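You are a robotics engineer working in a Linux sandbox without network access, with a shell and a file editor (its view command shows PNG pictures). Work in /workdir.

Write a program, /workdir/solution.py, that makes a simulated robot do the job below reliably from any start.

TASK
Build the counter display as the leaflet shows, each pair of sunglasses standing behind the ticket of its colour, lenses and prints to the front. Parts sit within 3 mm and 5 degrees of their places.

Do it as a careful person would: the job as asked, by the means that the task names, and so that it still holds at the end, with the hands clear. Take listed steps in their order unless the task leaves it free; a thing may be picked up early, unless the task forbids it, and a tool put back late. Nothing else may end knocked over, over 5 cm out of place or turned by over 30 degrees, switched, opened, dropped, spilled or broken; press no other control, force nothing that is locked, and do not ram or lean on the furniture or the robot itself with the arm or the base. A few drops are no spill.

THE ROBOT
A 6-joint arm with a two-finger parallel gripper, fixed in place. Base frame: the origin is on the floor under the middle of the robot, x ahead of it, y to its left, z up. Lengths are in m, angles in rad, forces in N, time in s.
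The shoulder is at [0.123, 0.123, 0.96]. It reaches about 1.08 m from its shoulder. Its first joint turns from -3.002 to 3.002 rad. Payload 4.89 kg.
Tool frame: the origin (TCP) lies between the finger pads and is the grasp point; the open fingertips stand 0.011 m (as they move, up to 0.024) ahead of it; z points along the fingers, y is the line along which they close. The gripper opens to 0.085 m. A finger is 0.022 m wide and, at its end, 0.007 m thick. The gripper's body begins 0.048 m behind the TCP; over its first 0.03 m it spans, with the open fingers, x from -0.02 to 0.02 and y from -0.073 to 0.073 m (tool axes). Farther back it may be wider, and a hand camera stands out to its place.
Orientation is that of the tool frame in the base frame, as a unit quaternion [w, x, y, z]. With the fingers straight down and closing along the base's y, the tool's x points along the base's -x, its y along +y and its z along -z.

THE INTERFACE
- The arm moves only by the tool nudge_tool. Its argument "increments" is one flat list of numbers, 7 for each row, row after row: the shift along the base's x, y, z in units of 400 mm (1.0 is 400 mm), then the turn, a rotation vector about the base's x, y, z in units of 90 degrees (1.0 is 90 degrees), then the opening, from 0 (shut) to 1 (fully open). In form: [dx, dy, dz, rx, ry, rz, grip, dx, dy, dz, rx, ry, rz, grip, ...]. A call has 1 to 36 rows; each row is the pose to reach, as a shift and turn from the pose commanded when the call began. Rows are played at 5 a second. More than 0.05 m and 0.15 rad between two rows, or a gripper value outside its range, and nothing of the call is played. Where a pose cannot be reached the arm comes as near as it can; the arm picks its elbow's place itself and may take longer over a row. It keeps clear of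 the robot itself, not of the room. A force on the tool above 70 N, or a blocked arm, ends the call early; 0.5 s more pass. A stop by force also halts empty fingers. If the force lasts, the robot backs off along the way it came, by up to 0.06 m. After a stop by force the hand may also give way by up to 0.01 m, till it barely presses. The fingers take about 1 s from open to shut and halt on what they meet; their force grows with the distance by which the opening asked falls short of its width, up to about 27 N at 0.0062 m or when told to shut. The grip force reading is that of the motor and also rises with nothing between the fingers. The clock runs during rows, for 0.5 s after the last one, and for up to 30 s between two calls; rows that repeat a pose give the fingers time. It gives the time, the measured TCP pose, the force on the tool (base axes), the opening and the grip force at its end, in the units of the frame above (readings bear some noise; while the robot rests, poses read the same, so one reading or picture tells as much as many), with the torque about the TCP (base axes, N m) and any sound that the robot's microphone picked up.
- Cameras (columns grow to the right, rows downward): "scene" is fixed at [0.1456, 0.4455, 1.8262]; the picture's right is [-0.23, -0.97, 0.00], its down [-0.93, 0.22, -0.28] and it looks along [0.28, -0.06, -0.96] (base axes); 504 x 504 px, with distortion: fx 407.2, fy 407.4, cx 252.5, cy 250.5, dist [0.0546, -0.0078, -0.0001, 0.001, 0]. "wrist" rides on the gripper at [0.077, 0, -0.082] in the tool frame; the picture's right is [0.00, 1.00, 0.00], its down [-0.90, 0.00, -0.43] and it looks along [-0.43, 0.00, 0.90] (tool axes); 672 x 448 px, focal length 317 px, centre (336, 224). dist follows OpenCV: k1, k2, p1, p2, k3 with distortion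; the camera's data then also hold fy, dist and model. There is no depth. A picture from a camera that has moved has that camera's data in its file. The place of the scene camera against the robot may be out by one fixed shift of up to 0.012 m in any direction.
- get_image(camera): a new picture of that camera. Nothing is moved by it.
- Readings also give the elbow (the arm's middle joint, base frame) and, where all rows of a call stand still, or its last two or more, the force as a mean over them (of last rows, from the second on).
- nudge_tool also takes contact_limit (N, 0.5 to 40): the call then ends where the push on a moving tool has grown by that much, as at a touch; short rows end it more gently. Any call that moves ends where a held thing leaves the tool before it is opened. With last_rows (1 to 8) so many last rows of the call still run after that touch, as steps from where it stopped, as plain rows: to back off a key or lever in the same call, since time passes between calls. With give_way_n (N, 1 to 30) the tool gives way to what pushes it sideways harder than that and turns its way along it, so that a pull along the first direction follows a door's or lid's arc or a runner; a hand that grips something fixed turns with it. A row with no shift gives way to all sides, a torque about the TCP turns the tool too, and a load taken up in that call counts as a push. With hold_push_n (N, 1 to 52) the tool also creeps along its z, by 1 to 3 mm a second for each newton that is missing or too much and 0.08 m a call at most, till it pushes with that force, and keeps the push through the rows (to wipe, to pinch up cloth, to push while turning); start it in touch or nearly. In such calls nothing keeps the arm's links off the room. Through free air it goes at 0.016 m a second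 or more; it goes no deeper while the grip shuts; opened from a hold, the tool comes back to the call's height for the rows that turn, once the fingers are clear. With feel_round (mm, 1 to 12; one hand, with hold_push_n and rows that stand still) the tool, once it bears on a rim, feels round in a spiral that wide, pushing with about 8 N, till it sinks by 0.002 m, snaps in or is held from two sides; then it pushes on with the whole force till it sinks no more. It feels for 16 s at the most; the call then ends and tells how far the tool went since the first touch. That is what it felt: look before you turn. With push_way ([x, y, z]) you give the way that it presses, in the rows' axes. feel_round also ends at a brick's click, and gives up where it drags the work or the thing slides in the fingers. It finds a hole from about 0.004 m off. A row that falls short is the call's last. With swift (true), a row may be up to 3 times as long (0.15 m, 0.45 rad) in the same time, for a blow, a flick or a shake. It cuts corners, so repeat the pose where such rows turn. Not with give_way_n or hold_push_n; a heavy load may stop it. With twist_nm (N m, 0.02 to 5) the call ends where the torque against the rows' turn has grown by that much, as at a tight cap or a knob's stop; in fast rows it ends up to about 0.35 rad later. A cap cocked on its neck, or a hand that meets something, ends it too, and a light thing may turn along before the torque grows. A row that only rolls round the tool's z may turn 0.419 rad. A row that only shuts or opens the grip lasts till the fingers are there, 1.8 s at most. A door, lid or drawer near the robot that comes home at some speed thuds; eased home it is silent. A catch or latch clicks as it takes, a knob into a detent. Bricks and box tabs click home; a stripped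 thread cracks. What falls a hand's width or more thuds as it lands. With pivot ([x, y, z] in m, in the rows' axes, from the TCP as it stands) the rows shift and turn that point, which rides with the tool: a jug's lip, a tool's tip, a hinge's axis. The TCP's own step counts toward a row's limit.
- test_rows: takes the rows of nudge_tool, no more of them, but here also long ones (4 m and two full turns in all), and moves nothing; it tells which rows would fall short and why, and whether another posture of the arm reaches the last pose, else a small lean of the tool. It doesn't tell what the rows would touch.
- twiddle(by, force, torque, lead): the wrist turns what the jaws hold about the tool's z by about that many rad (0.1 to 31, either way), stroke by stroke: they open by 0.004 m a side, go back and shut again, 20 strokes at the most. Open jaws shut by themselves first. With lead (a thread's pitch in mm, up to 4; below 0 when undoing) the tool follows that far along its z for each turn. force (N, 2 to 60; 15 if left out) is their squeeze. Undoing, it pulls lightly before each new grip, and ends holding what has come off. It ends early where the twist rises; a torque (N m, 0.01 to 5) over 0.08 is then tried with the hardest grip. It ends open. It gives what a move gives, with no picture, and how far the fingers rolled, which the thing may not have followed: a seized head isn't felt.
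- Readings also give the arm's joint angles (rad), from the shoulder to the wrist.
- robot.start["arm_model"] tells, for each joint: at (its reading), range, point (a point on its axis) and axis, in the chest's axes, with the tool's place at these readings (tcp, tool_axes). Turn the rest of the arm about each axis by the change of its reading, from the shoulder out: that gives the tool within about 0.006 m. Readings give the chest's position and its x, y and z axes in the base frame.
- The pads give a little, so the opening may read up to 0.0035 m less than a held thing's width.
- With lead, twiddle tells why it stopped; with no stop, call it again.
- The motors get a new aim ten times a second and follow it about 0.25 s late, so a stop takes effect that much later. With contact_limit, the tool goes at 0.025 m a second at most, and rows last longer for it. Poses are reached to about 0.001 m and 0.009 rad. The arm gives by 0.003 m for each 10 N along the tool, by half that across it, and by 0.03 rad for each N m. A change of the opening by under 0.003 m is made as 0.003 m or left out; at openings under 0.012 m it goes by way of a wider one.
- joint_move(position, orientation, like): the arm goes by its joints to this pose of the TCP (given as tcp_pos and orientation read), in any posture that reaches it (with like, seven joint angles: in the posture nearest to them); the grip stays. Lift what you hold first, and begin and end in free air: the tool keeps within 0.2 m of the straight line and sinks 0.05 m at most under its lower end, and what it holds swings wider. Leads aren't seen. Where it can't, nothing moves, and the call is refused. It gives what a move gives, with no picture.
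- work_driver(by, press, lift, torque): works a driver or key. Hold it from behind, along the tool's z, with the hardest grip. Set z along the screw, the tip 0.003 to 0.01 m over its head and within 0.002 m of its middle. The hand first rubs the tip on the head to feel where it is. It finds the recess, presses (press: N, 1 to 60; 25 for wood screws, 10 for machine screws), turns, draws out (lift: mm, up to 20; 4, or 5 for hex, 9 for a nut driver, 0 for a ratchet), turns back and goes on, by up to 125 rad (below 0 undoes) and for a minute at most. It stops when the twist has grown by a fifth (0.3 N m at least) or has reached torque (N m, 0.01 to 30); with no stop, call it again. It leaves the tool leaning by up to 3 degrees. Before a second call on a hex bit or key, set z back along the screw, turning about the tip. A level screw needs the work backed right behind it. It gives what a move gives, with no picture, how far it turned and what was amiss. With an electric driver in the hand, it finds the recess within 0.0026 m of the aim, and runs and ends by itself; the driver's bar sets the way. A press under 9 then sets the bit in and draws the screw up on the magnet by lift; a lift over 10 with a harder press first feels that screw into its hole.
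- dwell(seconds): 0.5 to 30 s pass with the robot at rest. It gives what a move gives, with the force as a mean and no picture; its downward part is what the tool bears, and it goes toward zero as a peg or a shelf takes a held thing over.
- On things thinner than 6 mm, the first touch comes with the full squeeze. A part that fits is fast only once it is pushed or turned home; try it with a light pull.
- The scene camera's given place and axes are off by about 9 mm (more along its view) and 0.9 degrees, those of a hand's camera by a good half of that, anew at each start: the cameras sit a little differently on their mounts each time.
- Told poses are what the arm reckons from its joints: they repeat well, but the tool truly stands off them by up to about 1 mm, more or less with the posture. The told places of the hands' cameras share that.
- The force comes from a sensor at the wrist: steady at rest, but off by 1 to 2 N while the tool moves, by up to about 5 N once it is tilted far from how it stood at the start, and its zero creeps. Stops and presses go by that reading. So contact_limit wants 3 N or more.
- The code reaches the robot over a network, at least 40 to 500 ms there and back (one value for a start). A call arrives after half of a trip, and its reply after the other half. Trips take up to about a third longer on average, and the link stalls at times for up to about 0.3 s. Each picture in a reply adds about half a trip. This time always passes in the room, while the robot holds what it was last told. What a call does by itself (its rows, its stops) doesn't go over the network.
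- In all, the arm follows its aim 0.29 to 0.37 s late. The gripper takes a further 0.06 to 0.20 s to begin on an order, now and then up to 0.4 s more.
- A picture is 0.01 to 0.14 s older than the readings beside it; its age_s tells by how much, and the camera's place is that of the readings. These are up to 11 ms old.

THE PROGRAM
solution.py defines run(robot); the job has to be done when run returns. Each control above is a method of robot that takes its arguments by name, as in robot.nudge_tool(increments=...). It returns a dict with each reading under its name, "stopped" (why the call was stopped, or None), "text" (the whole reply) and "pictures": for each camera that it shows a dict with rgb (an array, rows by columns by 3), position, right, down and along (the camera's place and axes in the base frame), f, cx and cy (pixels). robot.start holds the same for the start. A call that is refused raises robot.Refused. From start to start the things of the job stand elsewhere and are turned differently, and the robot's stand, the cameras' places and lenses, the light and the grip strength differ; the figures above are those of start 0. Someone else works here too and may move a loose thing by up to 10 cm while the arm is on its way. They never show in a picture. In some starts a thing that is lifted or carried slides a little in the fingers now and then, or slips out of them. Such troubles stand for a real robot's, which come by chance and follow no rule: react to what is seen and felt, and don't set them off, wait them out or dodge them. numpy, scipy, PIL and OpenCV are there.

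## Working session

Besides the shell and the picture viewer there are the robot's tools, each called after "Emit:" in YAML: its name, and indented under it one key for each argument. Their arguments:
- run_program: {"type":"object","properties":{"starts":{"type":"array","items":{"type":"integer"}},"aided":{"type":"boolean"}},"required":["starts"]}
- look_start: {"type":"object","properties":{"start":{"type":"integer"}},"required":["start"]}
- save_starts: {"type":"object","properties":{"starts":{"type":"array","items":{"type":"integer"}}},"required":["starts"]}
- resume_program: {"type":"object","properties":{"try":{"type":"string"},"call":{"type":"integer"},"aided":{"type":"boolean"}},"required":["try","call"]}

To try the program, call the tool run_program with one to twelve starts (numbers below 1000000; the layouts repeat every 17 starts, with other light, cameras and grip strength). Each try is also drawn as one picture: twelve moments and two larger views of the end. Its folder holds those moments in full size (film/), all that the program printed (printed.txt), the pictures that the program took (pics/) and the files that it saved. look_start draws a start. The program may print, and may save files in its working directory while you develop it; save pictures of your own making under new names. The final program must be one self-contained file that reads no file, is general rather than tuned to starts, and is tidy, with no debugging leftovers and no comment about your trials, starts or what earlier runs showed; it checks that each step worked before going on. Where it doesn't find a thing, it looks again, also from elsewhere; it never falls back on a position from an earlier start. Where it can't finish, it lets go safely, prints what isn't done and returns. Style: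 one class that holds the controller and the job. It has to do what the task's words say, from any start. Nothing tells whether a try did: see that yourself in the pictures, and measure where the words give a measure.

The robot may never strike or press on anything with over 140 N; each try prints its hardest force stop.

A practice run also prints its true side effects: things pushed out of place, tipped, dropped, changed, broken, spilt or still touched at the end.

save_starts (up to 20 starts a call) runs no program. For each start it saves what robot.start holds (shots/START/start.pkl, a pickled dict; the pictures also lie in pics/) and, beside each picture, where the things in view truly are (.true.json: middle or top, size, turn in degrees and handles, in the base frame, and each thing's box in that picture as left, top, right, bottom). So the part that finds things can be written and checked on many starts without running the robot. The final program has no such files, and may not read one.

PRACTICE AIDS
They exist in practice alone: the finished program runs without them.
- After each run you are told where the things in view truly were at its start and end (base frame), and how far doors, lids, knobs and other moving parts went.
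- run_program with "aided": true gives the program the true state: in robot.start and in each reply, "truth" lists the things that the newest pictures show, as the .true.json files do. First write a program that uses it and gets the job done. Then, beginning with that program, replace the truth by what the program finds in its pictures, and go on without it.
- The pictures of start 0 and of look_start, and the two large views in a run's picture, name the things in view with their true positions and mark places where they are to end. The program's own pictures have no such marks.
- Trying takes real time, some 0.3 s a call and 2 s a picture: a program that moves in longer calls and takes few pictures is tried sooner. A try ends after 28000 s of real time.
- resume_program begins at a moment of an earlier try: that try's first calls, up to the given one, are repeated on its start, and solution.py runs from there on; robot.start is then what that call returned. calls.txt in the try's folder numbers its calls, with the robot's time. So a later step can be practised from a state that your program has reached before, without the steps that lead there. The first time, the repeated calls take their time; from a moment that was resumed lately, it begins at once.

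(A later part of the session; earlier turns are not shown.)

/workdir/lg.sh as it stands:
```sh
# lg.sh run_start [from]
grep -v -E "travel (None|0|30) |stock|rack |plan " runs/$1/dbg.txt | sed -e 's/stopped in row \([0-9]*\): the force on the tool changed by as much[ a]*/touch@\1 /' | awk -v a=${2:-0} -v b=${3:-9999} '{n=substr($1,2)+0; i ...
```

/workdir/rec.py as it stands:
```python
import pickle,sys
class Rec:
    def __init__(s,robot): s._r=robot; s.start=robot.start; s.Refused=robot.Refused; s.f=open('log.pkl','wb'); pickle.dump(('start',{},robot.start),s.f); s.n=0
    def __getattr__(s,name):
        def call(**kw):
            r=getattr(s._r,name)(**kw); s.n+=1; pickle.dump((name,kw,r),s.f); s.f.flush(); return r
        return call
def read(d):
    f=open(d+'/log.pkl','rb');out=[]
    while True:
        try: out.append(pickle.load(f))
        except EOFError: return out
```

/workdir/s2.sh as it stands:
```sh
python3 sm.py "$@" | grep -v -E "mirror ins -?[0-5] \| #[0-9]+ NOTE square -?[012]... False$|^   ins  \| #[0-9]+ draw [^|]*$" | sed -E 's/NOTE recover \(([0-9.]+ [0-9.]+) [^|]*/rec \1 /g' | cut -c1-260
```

Emit:
run_program:
  starts: [166,167,168,169,170,171,172,173,174,175]
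  aided: true

```text
start 166: the program ran to its end; ended at 1263 s after 547 calls; force stops 0; side effects: none; picture: runs/078_start166/film.png
truly, at the start (base frame, m): display base middle [0.477, 0.572, 0.751], turned -48.0 degrees; short post middle [0.739, 0.069, 0.763], turned 55.0 degrees; display cradle middle [0.083, 0.643, 0.751], turned 117.0 degrees; blue ticket middle [0.298, 0.389, 0.757], turned -42.0 degrees; blue sunglasses middle [0.62, 0.315, 0.764], turned -43.0 degrees; short post middle [0.563, 0.157, 0.763], turned -75.0 degrees; display cradle middle [0.167, 0.691, 0.751], turned -45.0 degrees; yellow ticket middle [0.254, 0.429, 0.757], turned -42.0 degrees; yellow sunglasses middle [0.671, 0.398, 0.764], turned -85.0 degrees; tall post middle [0.742, 0.209, 0.794], turned -37.0 degrees; display cradle middle [0.232, 0.772, 0.751], turned -28.0 degrees; pink ticket middle [0.209, 0.469, 0.757], turned -42.0 degrees; pink sunglasses middle [0.511, 0.242, 0.764], turned -13.0 degrees; tall post middle [0.772, 0.248, 0.794], turned -37.0 degrees; display cradle middle [0.395, 0.893, 0.751], turned 12.0 degrees; green ticket middle [0.342, 0.349, 0.757], turned -42.0 degrees
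truly, at the end (base frame, m): display base middle [0.477, 0.572, 0.751], turned -48.0 degrees; display cradle middle [0.489, 0.468, 0.793], turned -48.0 degrees; blue ticket middle [0.36, 0.579, 0.809], turned -47.0 degrees; blue sunglasses middle [0.379, 0.598, 0.822], turned -48.0 degrees; display cradle middle [0.375, 0.593, 0.793], turned -47.0 degrees; yellow ticket middle [0.474, 0.455, 0.809], turned -48.0 degrees; yellow sunglasses middle [0.493, 0.472, 0.822], turned -47.0 degrees; tall post middle [0.432, 0.646, 0.794], turned -48.0 degrees; display cradle middle [0.542, 0.516, 0.843], turned -48.0 degrees; pink ticket middle [0.413, 0.629, 0.859], turned -47.0 degrees; pink sunglasses middle [0.433, 0.645, 0.872], turned -49.0 degrees; tall post middle [0.547, 0.52, 0.794], turned 42.0 degrees; display cradle middle [0.428, 0.642, 0.843], turned -47.0 degrees; green ticket middle [0.528, 0.503, 0.859], turned -47.0 degrees; green sunglasses middle [0.546, 0.52, 0.872], turned -48.0 degrees; grooved upright middle [0.481, 0.677, 0.829], turned 132.0 degrees

start 167: the program ran to its end; ended at 1313 s after 616 calls; force stops 0; side effects: none; picture: runs/078_start167/film.png
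truly, at the start (base frame, m): display base middle [0.531, 0.53, 0.751], turned -46.0 degrees; short post middle [0.527, 0.288, 0.763], turned -130.0 degrees; display cradle middle [0.173, 0.561, 0.751], turned -37.0 degrees; blue ticket middle [0.371, 0.369, 0.757], turned -38.0 degrees; blue sunglasses middle [0.696, 0.298, 0.764], turned -26.0 degrees; short post middle [0.868, 0.197, 0.763], turned -109.0 degrees; display cradle middle [0.237, 0.634, 0.751], turned -47.0 degrees; yellow ticket middle [0.324, 0.407, 0.757], turned -38.0 degrees; yellow sunglasses middle [0.822, 0.434, 0.764], turned -73.0 degrees; tall post middle [0.754, 0.165, 0.794], turned -44.0 degrees; display cradle middle [0.297, 0.731, 0.751], turned -53.0 degrees; pink ticket middle [0.277, 0.444, 0.757], turned -38.0 degrees; pink sunglasses middle [0.569, 0.142, 0.764], turned -63.0 degrees; tall post middle [0.789, 0.201, 0.794], turned -44.0 degrees; display cradle middle [0.312, 0.832, 0.751], turned 138.0 degrees; green ticket middle [0.418, 0.332, 0.757], turned -38.0 degrees
truly, at the end (base frame, m): display base middle [0.531, 0.53, 0.751], turned -46.0 degrees; display cradle middle [0.546, 0.426, 0.793], turned -46.0 degrees; blue ticket middle [0.413, 0.534, 0.809], turned -45.0 degrees; blue sunglasses middle [0.432, 0.551, 0.822], turned -46.0 degrees; display cradle middle [0.427, 0.548, 0.793], turned -45.0 degrees; yellow ticket middle [0.532, 0.413, 0.809], turned -45.0 degrees; yellow sunglasses middle [0.55, 0.432, 0.822], turned -47.0 degrees; tall post middle [0.483, 0.602, 0.794], turned -46.0 degrees; display cradle middle [0.598, 0.476, 0.843], turned -46.0 degrees; pink ticket middle [0.465, 0.584, 0.859], turned -46.0 degrees; pink sunglasses middle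 [0.483, 0.601, 0.872], turned -46.0 degrees; tall post middle [0.602, 0.48, 0.794], turned 45.0 degrees; display cradle middle [0.479, 0.598, 0.843], turned -46.0 degrees; green ticket middle [0.584, 0.463, 0.859], turned -46.0 degrees; green sunglasses middle [0.602, 0.48, 0.872], turned -45.0 degrees; grooved upright middle [0.531, 0.635, 0.829], turned 134.0 degrees

start 168: the program ran to its end; ended at 1269 s after 627 calls; force stops 0; side effects: none; picture: runs/078_start168/film.png
truly, at the start (base frame, m): display base middle [0.45, 0.611, 0.751], turned -46.0 degrees; short post middle [0.822, 0.219, 0.763], turned -115.0 degrees; display cradle middle [0.081, 0.673, 0.751], turned -43.0 degrees; blue ticket middle [0.3, 0.418, 0.757], turned -48.0 degrees; blue sunglasses middle [0.577, 0.363, 0.764], turned -41.0 degrees; short post middle [0.483, 0.387, 0.763], turned -14.0 degrees; display cradle middle [0.128, 0.738, 0.751], turned -44.0 degrees; yellow ticket middle [0.26, 0.463, 0.757], turned -48.0 degrees; yellow sunglasses middle [0.676, 0.391, 0.764], turned -53.0 degrees; tall post middle [0.687, 0.229, 0.794], turned -47.0 degrees; display cradle middle [0.203, 0.784, 0.751], turned -52.0 degrees; pink ticket middle [0.22, 0.508, 0.757], turned -48.0 degrees; pink sunglasses middle [0.528, 0.238, 0.764], turned -37.0 degrees; tall post middle [0.723, 0.263, 0.794], turned -47.0 degrees; display cradle middle [0.322, 0.974, 0.751], turned -133.0 degrees; green ticket middle [0.34, 0.374, 0.757], turned -48.0 degrees
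truly, at the end (base frame, m): display base middle [0.45, 0.611, 0.751], turned -46.0 degrees; display cradle middle [0.347, 0.63, 0.793], turned -46.0 degrees; blue ticket middle [0.333, 0.616, 0.809], turned -46.0 degrees; blue sunglasses middle [0.351, 0.634, 0.822], turned -47.0 degrees; display cradle middle [0.465, 0.508, 0.793], turned -46.0 degrees; yellow ticket middle [0.451, 0.494, 0.809], turned -46.0 degrees; yellow sunglasses middle [0.47, 0.511, 0.822], turned -45.0 degrees; tall post middle [0.403, 0.683, 0.794], turned -46.0 degrees; display cradle middle [0.398, 0.68, 0.843], turned -46.0 degrees; pink ticket middle [0.385, 0.666, 0.859], turned -46.0 degrees; pink sunglasses middle [0.403, 0.683, 0.872], turned -47.0 degrees; tall post middle [0.521, 0.561, 0.794], turned 44.0 degrees; display cradle middle [0.517, 0.557, 0.843], turned -46.0 degrees; green ticket middle [0.445, 0.482, 0.774], turned -47.0 degrees; green sunglasses middle [0.522, 0.561, 0.872], turned -46.0 degrees; grooved upright middle [0.451, 0.716, 0.829], turned 134.0 degrees
Not done: step 7, green ticket: the ticket is lost.

start 169: the program ran to its end; ended at 1184 s after 572 calls; force stops 0; side effects: none; picture: runs/078_start169/film.png
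truly, at the start (base frame, m): display base middle [0.599, 0.517, 0.751], turned -43.0 degrees; short post middle [0.571, 0.264, 0.763], turned 147.0 degrees; display cradle middle [0.177, 0.605, 0.751], turned -56.0 degrees; blue ticket middle [0.446, 0.334, 0.757], turned -42.0 degrees; blue sunglasses middle [0.782, 0.287, 0.764], turned -32.0 degrees; short post middle [0.96, 0.367, 0.763], turned 149.0 degrees; display cradle middle [0.284, 0.625, 0.751], turned -39.0 degrees; yellow ticket middle [0.401, 0.374, 0.757], turned -42.0 degrees; yellow sunglasses middle [0.879, 0.436, 0.764], turned -51.0 degrees; tall post middle [0.894, 0.21, 0.794], turned -42.0 degrees; display cradle middle [0.341, 0.713, 0.751], turned -37.0 degrees; pink ticket middle [0.357, 0.414, 0.757], turned -42.0 degrees; pink sunglasses middle [0.614, 0.149, 0.764], turned -52.0 degrees; tall post middle [0.927, 0.247, 0.794], turned -42.0 degrees; display cradle middle [0.458, 0.778, 0.751], turned 124.0 degrees; green ticket middle [0.491, 0.294, 0.757], turned -42.0 degrees
truly, at the end (base frame, m): display base middle [0.599, 0.517, 0.751], turned -43.0 degrees; display cradle middle [0.544, 0.582, 0.843], turned -43.0 degrees; blue ticket middle [0.482, 0.516, 0.809], turned -43.0 degrees; blue sunglasses middle [0.499, 0.535, 0.822], turned -45.0 degrees; display cradle middle [0.619, 0.414, 0.793], turned -43.0 degrees; yellow ticket middle [0.605, 0.399, 0.809], turned -44.0 degrees; yellow sunglasses middle [0.622, 0.417, 0.822], turned -44.0 degrees; tall post middle [0.548, 0.586, 0.794], turned -43.0 degrees; display cradle middle [0.667, 0.466, 0.843], turned -44.0 degrees; pink ticket middle [0.53, 0.568, 0.859], turned -43.0 degrees; pink sunglasses middle [0.548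, 0.586, 0.872], turned -44.0 degrees; tall post middle [0.672, 0.471, 0.794], turned 47.0 degrees; display cradle middle [0.496, 0.53, 0.793], turned -43.0 degrees; green ticket middle [0.654, 0.452, 0.859], turned -44.0 degrees; green sunglasses middle [0.671, 0.469, 0.872], turned -43.0 degrees; grooved upright middle [0.595, 0.622, 0.829], turned -43.0 degrees

start 170: the program ran to its end; ended at 1468 s after 669 calls; force stops 0; side effects: none; picture: runs/078_start170/film.png
truly, at the start (base frame, m): display base middle [0.502, 0.636, 0.751], turned -45.0 degrees; short post middle [0.904, 0.445, 0.763], turned 64.0 degrees; display cradle middle [0.144, 0.652, 0.751], turned 128.0 degrees; blue ticket middle [0.368, 0.41, 0.757], turned -52.0 degrees; blue sunglasses middle [0.699, 0.359, 0.764], turned -47.0 degrees; short post middle [0.495, 0.35, 0.763], turned 111.0 degrees; display cradle middle [0.191, 0.722, 0.751], turned -44.0 degrees; yellow ticket middle [0.331, 0.457, 0.757], turned -52.0 degrees; yellow sunglasses middle [0.725, 0.448, 0.764], turned -24.0 degrees; tall post middle [0.77, 0.206, 0.794], turned -39.0 degrees; display cradle middle [0.264, 0.787, 0.751], turned -45.0 degrees; pink ticket middle [0.294, 0.504, 0.757], turned -52.0 degrees; pink sunglasses middle [0.594, 0.216, 0.764], turned 106.0 degrees; tall post middle [0.802, 0.245, 0.794], turned -39.0 degrees; display cradle middle [0.376, 0.881, 0.751], turned 63.0 degrees; green ticket middle [0.405, 0.363, 0.757], turned -52.0 degrees
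truly, at the end (base frame, m): display base middle [0.502, 0.636, 0.751], turned -45.0 degrees; display cradle middle [0.399, 0.653, 0.793], turned -46.0 degrees; blue ticket middle [0.385, 0.64, 0.809], turned -46.0 degrees; blue sunglasses middle [0.403, 0.658, 0.822], turned -47.0 degrees; display cradle middle [0.569, 0.582, 0.843], turned -45.0 degrees; yellow ticket middle [0.504, 0.518, 0.809], turned -46.0 degrees; yellow sunglasses middle [0.522, 0.537, 0.822], turned -47.0 degrees; tall post middle [0.454, 0.707, 0.794], turned -45.0 degrees; display cradle middle [0.517, 0.532, 0.793], turned -46.0 degrees; pink ticket middle [0.436, 0.69, 0.859], turned -46.0 degrees; pink sunglasses middle [0.454, 0.709, 0.872], turned -47.0 degrees; tall post middle [0.573, 0.586, 0.794], turned 44.0 degrees; display cradle middle [0.45, 0.704, 0.843], turned -46.0 degrees; green ticket middle [0.554, 0.569, 0.859], turned -45.0 degrees; green sunglasses middle [0.574, 0.587, 0.872], turned -45.0 degrees; grooved upright middle [0.502, 0.741, 0.829], turned 135.0 degrees

start 171: the program ran to its end; ended at 1155 s after 573 calls; force stops 0; side effects: none; picture: runs/078_start171/film.png
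truly, at the start (base frame, m): display base middle [0.661, 0.541, 0.751], turned -48.0 degrees; short post middle [0.916, 0.009, 0.763], turned -103.0 degrees; display cradle middle [0.294, 0.584, 0.751], turned 142.0 degrees; blue ticket middle [0.557, 0.323, 0.757], turned -38.0 degrees; blue sunglasses middle [0.861, 0.281, 0.764], turned -44.0 degrees; short post middle [0.83, 0.162, 0.763], turned -104.0 degrees; display cradle middle [0.349, 0.692, 0.751], turned -41.0 degrees; yellow ticket middle [0.51, 0.36, 0.757], turned -38.0 degrees; yellow sunglasses middle [0.944, 0.339, 0.764], turned -15.0 degrees; tall post middle [0.897, 0.12, 0.794], turned -42.0 degrees; display cradle middle [0.462, 0.748, 0.751], turned -55.0 degrees; pink ticket middle [0.463, 0.397, 0.757], turned -38.0 degrees; pink sunglasses middle [0.677, 0.16, 0.764], turned -47.0 degrees; tall post middle [0.93, 0.157, 0.794], turned -42.0 degrees; display cradle middle [0.478, 0.928, 0.751], turned -32.0 degrees; green ticket middle [0.604, 0.286, 0.757], turned -38.0 degrees
truly, at the end (base frame, m): display base middle [0.639, 0.522, 0.751], turned -48.0 degrees; display cradle middle [0.59, 0.593, 0.843], turned -48.0 degrees; blue ticket middle [0.522, 0.532, 0.809], turned -48.0 degrees; blue sunglasses middle [0.541, 0.549, 0.822], turned -49.0 degrees; display cradle middle [0.65, 0.418, 0.793], turned -48.0 degrees; yellow ticket middle [0.636, 0.405, 0.809], turned -48.0 degrees; yellow sunglasses middle [0.655, 0.423, 0.822], turned -50.0 degrees; tall post middle [0.594, 0.597, 0.794], turned -48.0 degrees; display cradle middle [0.536, 0.545, 0.793], turned -48.0 degrees; pink ticket middle [0.576, 0.579, 0.859], turned -48.0 degrees; pink sunglasses middle [0.595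, 0.596, 0.872], turned -49.0 degrees; tall post middle [0.708, 0.47, 0.794], turned 42.0 degrees; display cradle middle [0.704, 0.467, 0.843], turned -48.0 degrees; green ticket middle [0.69, 0.454, 0.859], turned -48.0 degrees; green sunglasses middle [0.708, 0.471, 0.872], turned -48.0 degrees; grooved upright middle [0.644, 0.628, 0.829], turned -47.0 degrees

start 172: the program ran to its end; ended at 1232 s after 569 calls; force stops 0; side effects: none; picture: runs/078_start172/film.png
truly, at the start (base frame, m): display base middle [0.572, 0.646, 0.751], turned -40.0 degrees; short post middle [0.87, 0.246, 0.763], turned -169.0 degrees; display cradle middle [0.149, 0.735, 0.751], turned -44.0 degrees; blue ticket middle [0.395, 0.455, 0.757], turned -38.0 degrees; blue sunglasses middle [0.737, 0.419, 0.764], turned -48.0 degrees; short post middle [0.823, 0.164, 0.763], turned -64.0 degrees; display cradle middle [0.259, 0.738, 0.751], turned -38.0 degrees; yellow ticket middle [0.348, 0.492, 0.757], turned -38.0 degrees; yellow sunglasses middle [0.824, 0.504, 0.764], turned -51.0 degrees; tall post middle [0.768, 0.272, 0.794], turned -44.0 degrees; display cradle middle [0.33, 0.826, 0.751], turned -63.0 degrees; pink ticket middle [0.3, 0.528, 0.757], turned -38.0 degrees; pink sunglasses middle [0.577, 0.272, 0.764], turned -75.0 degrees; tall post middle [0.803, 0.308, 0.794], turned -44.0 degrees; display cradle middle [0.428, 0.945, 0.751], turned 35.0 degrees; green ticket middle [0.443, 0.419, 0.757], turned -38.0 degrees
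truly, at the end (base frame, m): display base middle [0.544, 0.613, 0.751], turned -40.0 degrees; display cradle middle [0.439, 0.621, 0.793], turned -40.0 degrees; blue ticket middle [0.426, 0.606, 0.809], turned -40.0 degrees; blue sunglasses middle [0.443, 0.625, 0.822], turned -41.0 degrees; display cradle middle [0.569, 0.511, 0.793], turned -40.0 degrees; yellow ticket middle [0.557, 0.496, 0.809], turned -40.0 degrees; yellow sunglasses middle [0.574, 0.516, 0.822], turned -41.0 degrees; tall post middle [0.489, 0.68, 0.794], turned -40.0 degrees; display cradle middle [0.616, 0.567, 0.843], turned -40.0 degrees; pink ticket middle [0.473, 0.661, 0.859], turned -40.0 degrees; pink sunglasses middle [0.489, 0.68, 0.872], turned -41.0 degrees; tall post middle [0.619, 0.571, 0.794], turned 50.0 degrees; display cradle middle [0.485, 0.675, 0.843], turned -40.0 degrees; green ticket middle [0.602, 0.552, 0.859], turned -40.0 degrees; green sunglasses middle [0.619, 0.571, 0.872], turned -40.0 degrees; grooved upright middle [0.534, 0.718, 0.829], turned 141.0 degrees

start 173: the program ran to its end; ended at 1123 s after 559 calls; force stops 0; side effects: none; picture: runs/078_start173/film.png
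truly, at the start (base frame, m): display base middle [0.568, 0.59, 0.751], turned -46.0 degrees; short post middle [0.546, 0.404, 0.763], turned -129.0 degrees; display cradle middle [0.217, 0.665, 0.751], turned -38.0 degrees; blue ticket middle [0.41, 0.414, 0.757], turned -44.0 degrees; blue sunglasses middle [0.769, 0.342, 0.764], turned -50.0 degrees; short post middle [0.962, 0.45, 0.763], turned 154.0 degrees; display cradle middle [0.282, 0.722, 0.751], turned -50.0 degrees; yellow ticket middle [0.367, 0.455, 0.757], turned -44.0 degrees; yellow sunglasses middle [0.816, 0.422, 0.764], turned -48.0 degrees; tall post middle [0.784, 0.189, 0.794], turned -44.0 degrees; display cradle middle [0.341, 0.785, 0.751], turned -43.0 degrees; pink ticket middle [0.323, 0.497, 0.757], turned -44.0 degrees; pink sunglasses middle [0.627, 0.241, 0.764], turned -8.0 degrees; tall post middle [0.819, 0.225, 0.794], turned -44.0 degrees; display cradle middle [0.455, 0.868, 0.751], turned -147.0 degrees; green ticket middle [0.454, 0.373, 0.757], turned -44.0 degrees
truly, at the end (base frame, m): display base middle [0.568, 0.59, 0.751], turned -46.0 degrees; display cradle middle [0.583, 0.486, 0.793], turned -46.0 degrees; blue ticket middle [0.451, 0.594, 0.809], turned -46.0 degrees; blue sunglasses middle [0.469, 0.612, 0.822], turned -47.0 degrees; display cradle middle [0.465, 0.608, 0.793], turned -46.0 degrees; yellow ticket middle [0.569, 0.473, 0.809], turned -46.0 degrees; yellow sunglasses middle [0.588, 0.491, 0.822], turned -48.0 degrees; tall post middle [0.52, 0.661, 0.794], turned -46.0 degrees; display cradle middle [0.516, 0.657, 0.843], turned -46.0 degrees; pink ticket middle [0.502, 0.643, 0.859], turned -46.0 degrees; pink sunglasses middle [0.521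, 0.661, 0.872], turned -47.0 degrees; tall post middle [0.639, 0.54, 0.794], turned 45.0 degrees; display cradle middle [0.635, 0.536, 0.843], turned -45.0 degrees; green ticket middle [0.621, 0.522, 0.859], turned -45.0 degrees; green sunglasses middle [0.639, 0.541, 0.872], turned -46.0 degrees; grooved upright middle [0.568, 0.695, 0.829], turned 135.0 degrees

start 174: the program ran to its end; ended at 1120 s after 568 calls; force stops 0; side effects: none; picture: runs/078_start174/film.png
truly, at the start (base frame, m): display base middle [0.668, 0.539, 0.751], turned -47.0 degrees; short post middle [0.664, 0.276, 0.763], turned -137.0 degrees; display cradle middle [0.259, 0.683, 0.751], turned 141.0 degrees; blue ticket middle [0.508, 0.391, 0.757], turned -38.0 degrees; blue sunglasses middle [0.835, 0.301, 0.764], turned -45.0 degrees; short post middle [0.898, 0.465, 0.763], turned -3.0 degrees; display cradle middle [0.358, 0.555, 0.751], turned 60.0 degrees; yellow ticket middle [0.46, 0.428, 0.757], turned -38.0 degrees; yellow sunglasses middle [0.868, 0.343, 0.764], turned -47.0 degrees; tall post middle [0.926, 0.153, 0.794], turned -30.0 degrees; display cradle middle [0.392, 0.712, 0.751], turned -44.0 degrees; pink ticket middle [0.413, 0.465, 0.757], turned -38.0 degrees; pink sunglasses middle [0.633, 0.232, 0.764], turned -42.0 degrees; tall post middle [0.951, 0.196, 0.794], turned -30.0 degrees; display cradle middle [0.471, 0.816, 0.751], turned 30.0 degrees; green ticket middle [0.555, 0.353, 0.757], turned -38.0 degrees
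truly, at the end (base frame, m): display base middle [0.644, 0.517, 0.751], turned -47.0 degrees; display cradle middle [0.541, 0.538, 0.793], turned -47.0 degrees; blue ticket middle [0.526, 0.525, 0.809], turned -47.0 degrees; blue sunglasses middle [0.546, 0.542, 0.822], turned -48.0 degrees; display cradle middle [0.657, 0.413, 0.793], turned -47.0 degrees; yellow ticket middle [0.642, 0.4, 0.809], turned -47.0 degrees; yellow sunglasses middle [0.661, 0.417, 0.822], turned -47.0 degrees; tall post middle [0.598, 0.59, 0.794], turned -47.0 degrees; display cradle middle [0.71, 0.462, 0.843], turned -47.0 degrees; pink ticket middle [0.58, 0.573, 0.859], turned -47.0 degrees; pink sunglasses middle [0.599, 0.59, 0.872], turned -48.0 degrees; tall post middle [0.714, 0.466, 0.794], turned 43.0 degrees; display cradle middle [0.594, 0.587, 0.843], turned -47.0 degrees; green ticket middle [0.696, 0.448, 0.859], turned -47.0 degrees; green sunglasses middle [0.714, 0.466, 0.872], turned -47.0 degrees; grooved upright middle [0.647, 0.622, 0.829], turned -47.0 degrees

start 175: the program ran to its end; ended at 1317 s after 586 calls; force stops 0; side effects: none; picture: runs/078_start175/film.png
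truly, at the start (base frame, m): display base middle [0.797, 0.038, 0.751], turned -90.0 degrees; short post middle [0.679, -0.248, 0.763], turned -113.0 degrees; display cradle middle [0.572, 0.382, 0.751], turned 93.0 degrees; blue ticket middle [0.558, 0.064, 0.757], turned -84.0 degrees; blue sunglasses middle [0.746, -0.235, 0.764], turned -90.0 degrees; short post middle [0.841, -0.206, 0.763], turned 98.0 degrees; display cradle middle [0.674, 0.336, 0.751], turned -90.0 degrees; yellow ticket middle [0.551, 0.124, 0.757], turned -84.0 degrees; yellow sunglasses middle [0.926, -0.234, 0.764], turned -123.0 degrees; tall post middle [0.706, -0.405, 0.794], turned -83.0 degrees; display cradle middle [0.766, 0.375, 0.751], turned -83.0 degrees; pink ticket middle [0.545, 0.183, 0.757], turned -84.0 degrees; pink sunglasses middle [0.579, -0.161, 0.764], turned -90.0 degrees; tall post middle [0.756, -0.399, 0.794], turned -83.0 degrees; display cradle middle [0.926, 0.374, 0.751], turned -167.0 degrees; green ticket middle [0.564, 0.004, 0.757], turned -84.0 degrees
truly, at the end (base frame, m): display base middle [0.797, 0.038, 0.751], turned -90.0 degrees; display cradle middle [0.734, -0.047, 0.793], turned -90.0 degrees; blue ticket middle [0.717, 0.123, 0.809], turned -90.0 degrees; blue sunglasses middle [0.742, 0.123, 0.822], turned -91.0 degrees; display cradle middle [0.808, 0.123, 0.843], turned -90.0 degrees; yellow ticket middle [0.715, -0.047, 0.809], turned -90.0 degrees; yellow sunglasses middle [0.74, -0.047, 0.822], turned -90.0 degrees; tall post middle [0.813, 0.123, 0.794], turned -90.0 degrees; display cradle middle [0.736, 0.123, 0.793], turned -90.0 degrees; pink ticket middle [0.789, 0.123, 0.859], turned -90.0 degrees; pink sunglasses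 middle [0.814, 0.123, 0.872], turned -92.0 degrees; tall post middle [0.812, -0.047, 0.794], turned 90.0 degrees; display cradle middle [0.806, -0.047, 0.843], turned -90.0 degrees; green ticket middle [0.787, -0.047, 0.859], turned -90.0 degrees; green sunglasses middle [0.813, -0.048, 0.872], turned -90.0 degrees; grooved upright middle [0.871, 0.112, 0.829], turned 89.0 degrees
```

```bash
cd /workdir && sh s2.sh 078 | head -80
```

```text
== 078_start166 
  #144 tall post ins 0 | #146 NOTE ends post rack 17.0 0.53 0.18
  truth n=15 bad=0 
== 078_start167 
  #88 mirror ins  | #97 SETBACK the mirror left the fingers
  #97 mirror ins -0 | #104 rec 0.70 0.53 | #117 NOTE square 7.28 False | #124 NOTE square 0.30 False
  #363 ticket blue ins  | #374 SETBACK the ticket left the fingers
  #374 ticket blue ins 7 | #381 rec 0.85 0.59 
  #407 ticket yellow ins 6 6 | 
  #438 ticket pink ins 6 6 | 
  truth n=15 bad=0 
== 078_start168 Not done: step 7, green ticket: the ticket is lost.
  #213 short post ins 14 1 | 
  #402 ticket pink ins 6 6 | 
  #434 ticket green ins  | #448 SETBACK the ticket left the fingers
  truth n=15 bad=1 green ticket [  4. -12. -35.] yaw-1 tilt0
== 078_start169 
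  #395 ticket pink ins 6 7 | 
  #427 ticket green ins 6 6 | #465 NOTE final upright None [75.0 74.0]
  truth n=15 bad=0 
== 078_start170 
  #246 cradle ins  | #257 SETBACK the cradle left the fingers
  #292 cradle ins -0 | #294 moved? cradle None 0.10 670 0.75 29.6 | #294 draw [20.9 18.7 0.01] 9.99
  #392 ticket yellow ins  | #403 SETBACK the ticket left the fingers
  #403 ticket yellow ins 6 | #410 rec 0.75 0.59 
  #523 sunglasses yellow ins  | #533 slid x5.7 z1.4 r-15 g0.57 | #534 SETBACK the sunglasses left the fingers
  #534 sunglasses yellow ins  | #541 rec 0.49 0.46 | #541 NOTE stand up 16.5 [-0.00 -0.00 1.00] [-275.6 -292.5] [[0.00 -1.0 | #549 slid x-0.2 z5.6 r-5 g0.58
  #557 sunglasses yellow ins 3 | #564 rec 0.72 0.55 
  #590 sunglasses pink ins 2 | #616 placed sunglasses 1001 (0.78 0.43 [-2.07 1.80 -0.35] [-1.00 -0.13 -1.95]) (0.78 0.45 [-2.13 1.78 -0.19] [-0.92 -0.00 -1.91]) | #616 SETBACK the sunglasses does not sit right
  truth n=15 bad=0 
== 078_start171 
  #150 tall post ins -0 | #152 NOTE ends post rack 18.0 0.49 0.25
  #267 cradle ins  | #271 SETBACK the cradle is no longer where it was
  #293 cradle ins -0 | #295 moved? cradle None 0.07 755 0.90 79.5
  #317 cradle ins -0 | #319 draw [-56.7 -91.9 -0.09] 30.0
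  truth n=15 bad=0 
== 078_start172 
  truth n=15 bad=0 
== 078_start173 
  #415 ticket green ins 7 6 | 
  truth n=15 bad=0 
== 078_start174 
  truth n=15 bad=0 
== 078_start175 
  #87 mirror ins -0 | #102 NOTE square 4.90 False | #109 NOTE square 0.22 False
  #372 ticket yellow ins  | #383 SETBACK the ticket left the fingers
  #383 ticket yellow ins 7 | #390 rec 0.91 0.60 
  #480 sunglasses blue ins 2 | #492 slid x2.5 z-0.3 r-1 g0.76
  truth n=15 bad=0 
```

```bash
cd /workdir && sh lg.sh 078_start168 434 530 | cut -c1-200 | head -60; python3 viz.py runs/078_start168 1 2 451: 453: 455: 457: 
```

```text
#434 base 0.85 203 [0.14 -0.26 0.20] -0.04
#434 placed cradle 1336 (0.88 0.69 [-0.53 0.72 -0.13] [-0.19 -0.32 0.02]) (0.88 0.69 [-0.53 0.72 -0.13] [-0.19 -0.32 0.02])
#434 placed ticket 290 (0.88 0.53 [0.69 0.12 -0.32] [0.15 0.22 0.17]) (0.90 0.53 [0.76 0.06 -0.40] [-0.37 -0.20 0.13])
#434 ===== ticket green [85.0 -9.50 107.0]
#438 lettering ticket green 67.6 16.0 False
#438 grasp 9.04 [0.00 0.00 39.4] 0.00 25.0
#440 pregrasp 0.77 105 [-0.00 0.00 0.00] [0.00 0.00 0.00]
#443 gripped 2.90 3.00 [-0.50 0.00 -0.20] [0.35 1.10 0.01]
#444 anchor 0.97 60 [-0.14 0.13 0.00] -0.00
#446 held ticket  (0.38 0.90 [0.01 -0.31 -0.02] -0.00) 
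#446 NOTE inward 61.2 [0.00 63.8 0.00]
#448   move stopped in row 10: the held thing left the tool; the command [-0.36 -0.73 0.43] gap 0.00 F [-0.70 -0.20 -0.40] (heard: thud)
#448 SETBACK the ticket left the fingers
#448 ===== ticket green [85.0 -9.50 107.0]
#455 base 0.59 591 [0.51 -0.44 -0.59] 0.12
#455 NOTE recover
#461 NOTE recover (0.72 0.55 629 None [104.3 106.9 17.5] [0.00 -0.00 1.00]) (0.66 0.52 628 None [104.8 107.5 16.1] [0.00 -0.00 1.00]) (0.61 0.52 635 None [105.3 107.4 18.
#467 base 0.65 498 [0.18 0.08 -0.04] -0.06
#467 NOTE recover (0.49 0.45 264 None [4.52 6.70 -0.20] [0.00 -0.00 1.00])
#473 NOTE recover (0.74 0.54 519 None [124.9 -5.69 22.6] [0.00 0.00 1.00]) (0.77 0.50 519 None [124.9 -5.66 23.1] [-0.00 0.00 1.00]) (0.62 0.47 513 None [126.9 -5.71 22.9
#479 base 0.89 240 [-0.23 0.62 0.30] 0.04
#479 NOTE recover (0.47 0.54 136 None [-25.5 -156.0 -107.2] [0.00 -0.00 1.00])
#485 NOTE recover (0.49 0.34 641 None [6.84 307.9 -0.97] [0.00 0.60 0.80])
#491 NOTE recover
#497 NOTE recover (0.52 0.31 393 None [-80.9 213.8 -0.20] [-0.00 -0.00 1.00])
#503 NOTE recover
#509 NOTE recover
#515 NOTE recover
#515 SETBACK the ticket was not found again
#515 SETBACK the ticket is lost
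#515 SETBACK the ticket is lost
#515 SETBACK the ticket is lost
#515 SETBACK the ticket is lost
#515 SETBACK the ticket is lost
#515 SETBACK the ticket is lost
#515 SETBACK the ticket is lost
#515 SETBACK the ticket is lost
#521 base 0.65 568 [-0.30 0.12 0.21] 0.05
#521 placed upright 274 (0.92 0.59 [-0.18 0.85 -0.15] [0.11 0.25 0.75]) (0.92 0.59 [-0.18 0.85 -0.15] [0.11 0.25 0.75])
#521 placed upright 298 (0.64 0.55 [-0.25 0.36 -0.28] [0.21 -0.04 -0.08]) (0.64 0.55 [-0.25 0.36 -0.28] [0.21 -0.04 -0.08])
#521 placed header 900 (0.53 0.64 [-0.91 0.32 0.54] [0.14 -0.14 0.25]) (0.55 0.66 [-0.21 2.72 -0.42] [3.65 -0.11 0.12])
#521 placed tall post 159 (0.89 0.54 [-0.30 0.45 0.26] [-0.20 -0.08 0.52]) (0.89 0.54 [-0.30 0.45 0.26] [-0.20 -0.08 0.52])
#521 placed tall post 162 (0.92 0.54 [0.23 1.03 0.15] [-0.15 0.25 -0.63]) (0.92 0.54 [0.23 1.03 0.15] [-0.15 0.25 -0.63])
#521 placed cradle 1959 (0.83 0.65 [0.08 0.63 0.41] [0.69 -0.20 -0.33]) (0.83 0.65 [0.08 0.63 0.41] [0.69 -0.20 -0.33])
#521 placed cradle 2181 (0.76 0.67 [-0.44 0.51 0.53] [-0.42 -0.35 0.08]) (0.76 0.67 [-0.44 0.51 0.53] [-0.42 -0.35 0.08])
#521 placed cradle 2379 (0.68 0.60 [0.04 0.62 0.12] [0.16 -0.12 -0.22]) (0.55 0.60 [0.50 0.95 -2.31] [-3.55 -0.80 -0.74])
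#521 placed cradle 2304 (0.63 0.64 [0.44 0.57 0.41] [0.11 -0.28 0.22]) (0.64 0.64 [0.44 0.61 0.48] [0.34 -0.50 0.09])
#521 placed ticket 439 (0.59 0.47 [-0.58 -0.10 -0.05] [-0.81 0.66 0.56]) (0.45 0.48 [0.06 3.00 -1.15] [14.7 -0.94 -0.44])
#521 placed ticket 435 (0.73 0.40 [0.24 -0.27 -0.66] [0.31 0.60 0.08]) (0.59 0.41 [-1.07 2.49 -2.28] [14.2 6.43 -1.57])
#521 placed ticket 432 (0.74 0.51 [-0.20 0.02 -0.14] [-0.22 0.07 -0.25]) (0.70 0.50 [-0.03 0.09 0.25] [1.08 -0.08 -0.76])
#521 ===== sunglasses blue [-85.0 -56.3 58.0]
#523 grasp 15.3 [-31.4 -2.40 51.7] 24.0 43.6
#525 pregrasp 0.83 786 [0.46 -0.07 0.48] [-0.00 0.00 -0.03]
#528 gripped 22.0 21.6 [-0.10 -0.20 1.00] [-0.25 0.41 0.60]
#529 anchor 0.77 714 [-0.19 0.24 0.07] 0.08
```

View /workdir/v/a.png

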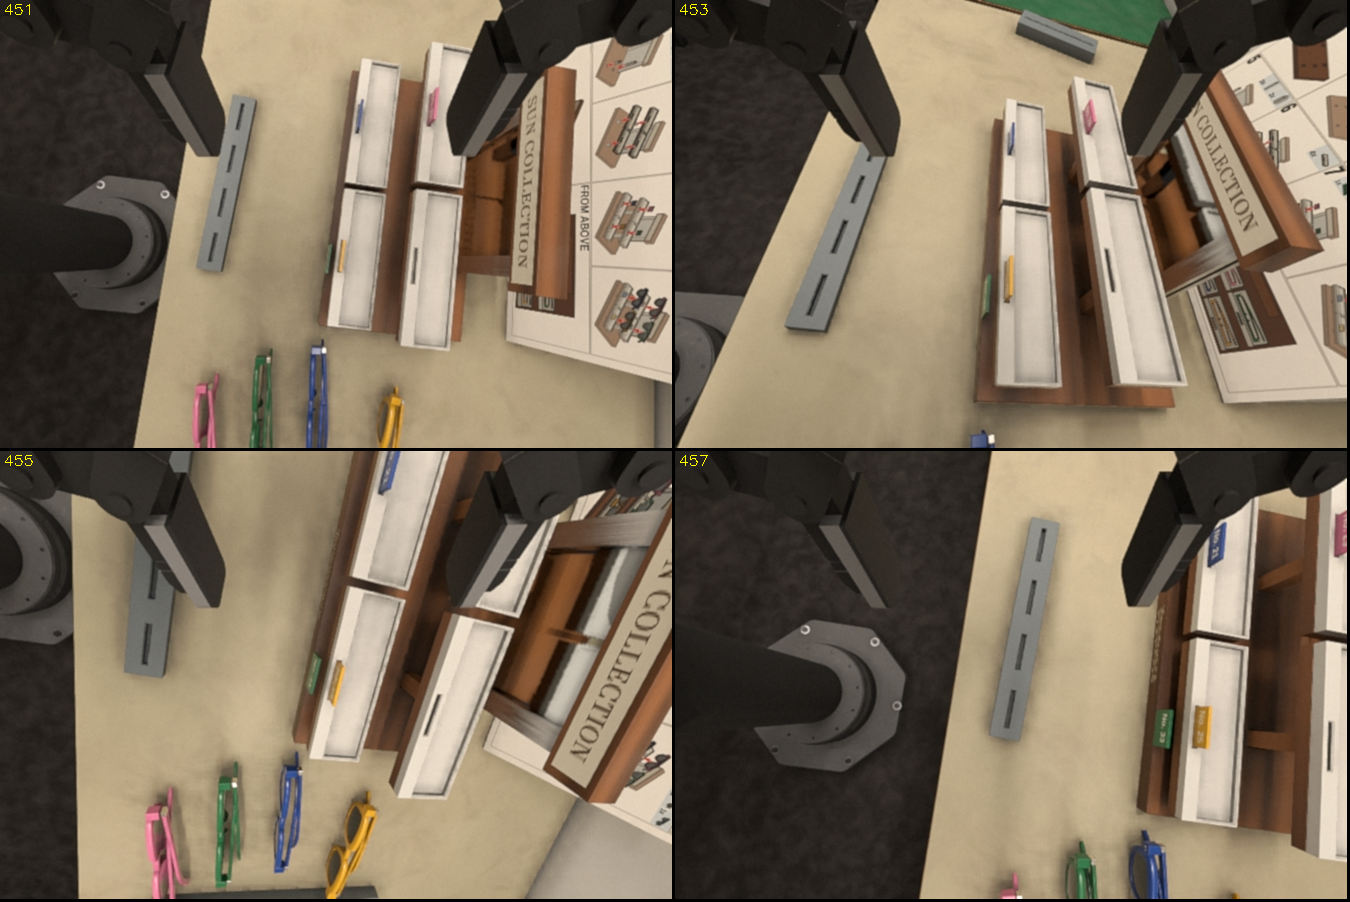

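```bash
cd /workdir && ls && wc -l part*.py final.py && cmp solution.py wrapper.py; ls runs | tail -30
```

```text
K1.npy
__pycache__
an.py
b1.py
base1.npy
c152.py
c157.py
c157b.py
c159.py
c164.py
c164b.py
c164c.py
ch.py
core.py
dbg.py
dev.py
e.py
e1.py
e10.py
e11.py
e12.py
e13.py
e2.py
e3.py
e4.py
e5.py
e6.py
e7.py
e8.py
e9.py
e_a.py
e_b.py
e_c.py
e_d.py
ed.py
exp1.py
explore.py
eye1.npy
f1.py
f2.py
f3.py
f4.py
f5.py
f6.py
f7.py
f8.py
f9.py
fin.py
final.py
g1.py
g2.py
g3.py
g4.py
g5.py
g6.py
g_S.pkl
g_items.pkl
g_p.npy
g_p2.npy
ge.py
gr.py
gs.py
gy.py
h1.py
h2.py
h3.py
h4.py
h5.py
he1.npy
hg.pkl
hg.py
hg2.py
hg3.py
hset.pkl
hset.py
j1.py
j2.py
j3.py
k1.py
k2.py
lg.sh
lint.py
m1.py
m2.py
m3.py
m4.py
m5.py
m6.py
m7.py
main.py
main_v1.py
mem.py
mk.sh
mont.py
ms.py
ms2.py
mset.pkl
o0.txt
o1.txt
off.py
p1.py
p1_v10.py
p1_v11.py
p1_v12.py
p1_v13.py
p1_v14.py
p1_v15.py
p1_v16.py
p1_v17.py
p1_v18.py
p1_v2.py
p1_v3.py
p1_v4.py
p1_v5.py
p1_v6.py
p1_v7.py
p1_v8.py
p1_v9.py
p2.py
p2_v10.py
p2_v11.py
p2_v12.py
p2_v13.py
p2_v14.py
p2_v15.py
p2_v16.py
p2_v17.py
p2_v18.py
p2_v2.py
p2_v3.py
p2_v4.py
p2_v5.py
p2_v6.py
p2_v7.py
p2_v8.py
p2_v9.py
p3_v10.py
p3_v11.py
p3_v12.py
p3_v13.py
p3_v14.py
p3_v15.py
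p3_v16.py
p3_v17.py
p3_v18.py
p3_v19.py
p3_v2.py
p3_v3.py
p3_v4.py
p3_v5.py
p3_v6.py
p3_v7.py
p3_v8.py
p3_v9.py
part1.py
part2.py
part3.py
pics
poses1.pkl
probe.py
q1.py
r1.py
r2.py
r2a.txt
r2b.txt
rec.py
resume_staged.txt
resume_staged2.txt
rk.pkl
rk.py
rk2.py
rk3.py
rp.py
runs
rw.py
s2.sh
safe_035.py
safe_048.py
ser.py
shots
show.py
sl.py
sm.py
sm.sh
solution.py
st
stage.py
start0
sx.sh
t1.py
t10.py
t11.py
t12.py
t13.py
t14.py
t15.py
t156.py
t16.py
t17.py
t18.py
t19.py
t2.py
t20.py
t21.py
t22.py
t23.py
t24.py
t3.py
t4.py
t5.py
t6.py
t7.py
t8.py
t9.py
te.py
tk.py
tl.py
tr.py
truth.py
ts.py
u1.py
u2.py
v
viz.py
w1.py
w2.py
w3.py
w4.py
w5.pkl
w5.py
w6.py
wrapper.py
y1.py
y2.py
z1.py
z2.py
zh.py
zm.py
   433 part1.py
   543 part2.py
  1187 part3.py
  2115 final.py
  4278 total
062_start160
062_start161
062_start163
062_start164
062_start165
063_start164
064_start157
065_start157
066_start155
067_start159
068_start161
069_start159
070_start159
071_start152
072_start135
073_start159
074_start152
075_start152
076_start159
077_start155
078_start166
078_start167
078_start168
078_start169
078_start170
078_start171
078_start172
078_start173
078_start174
078_start175
```

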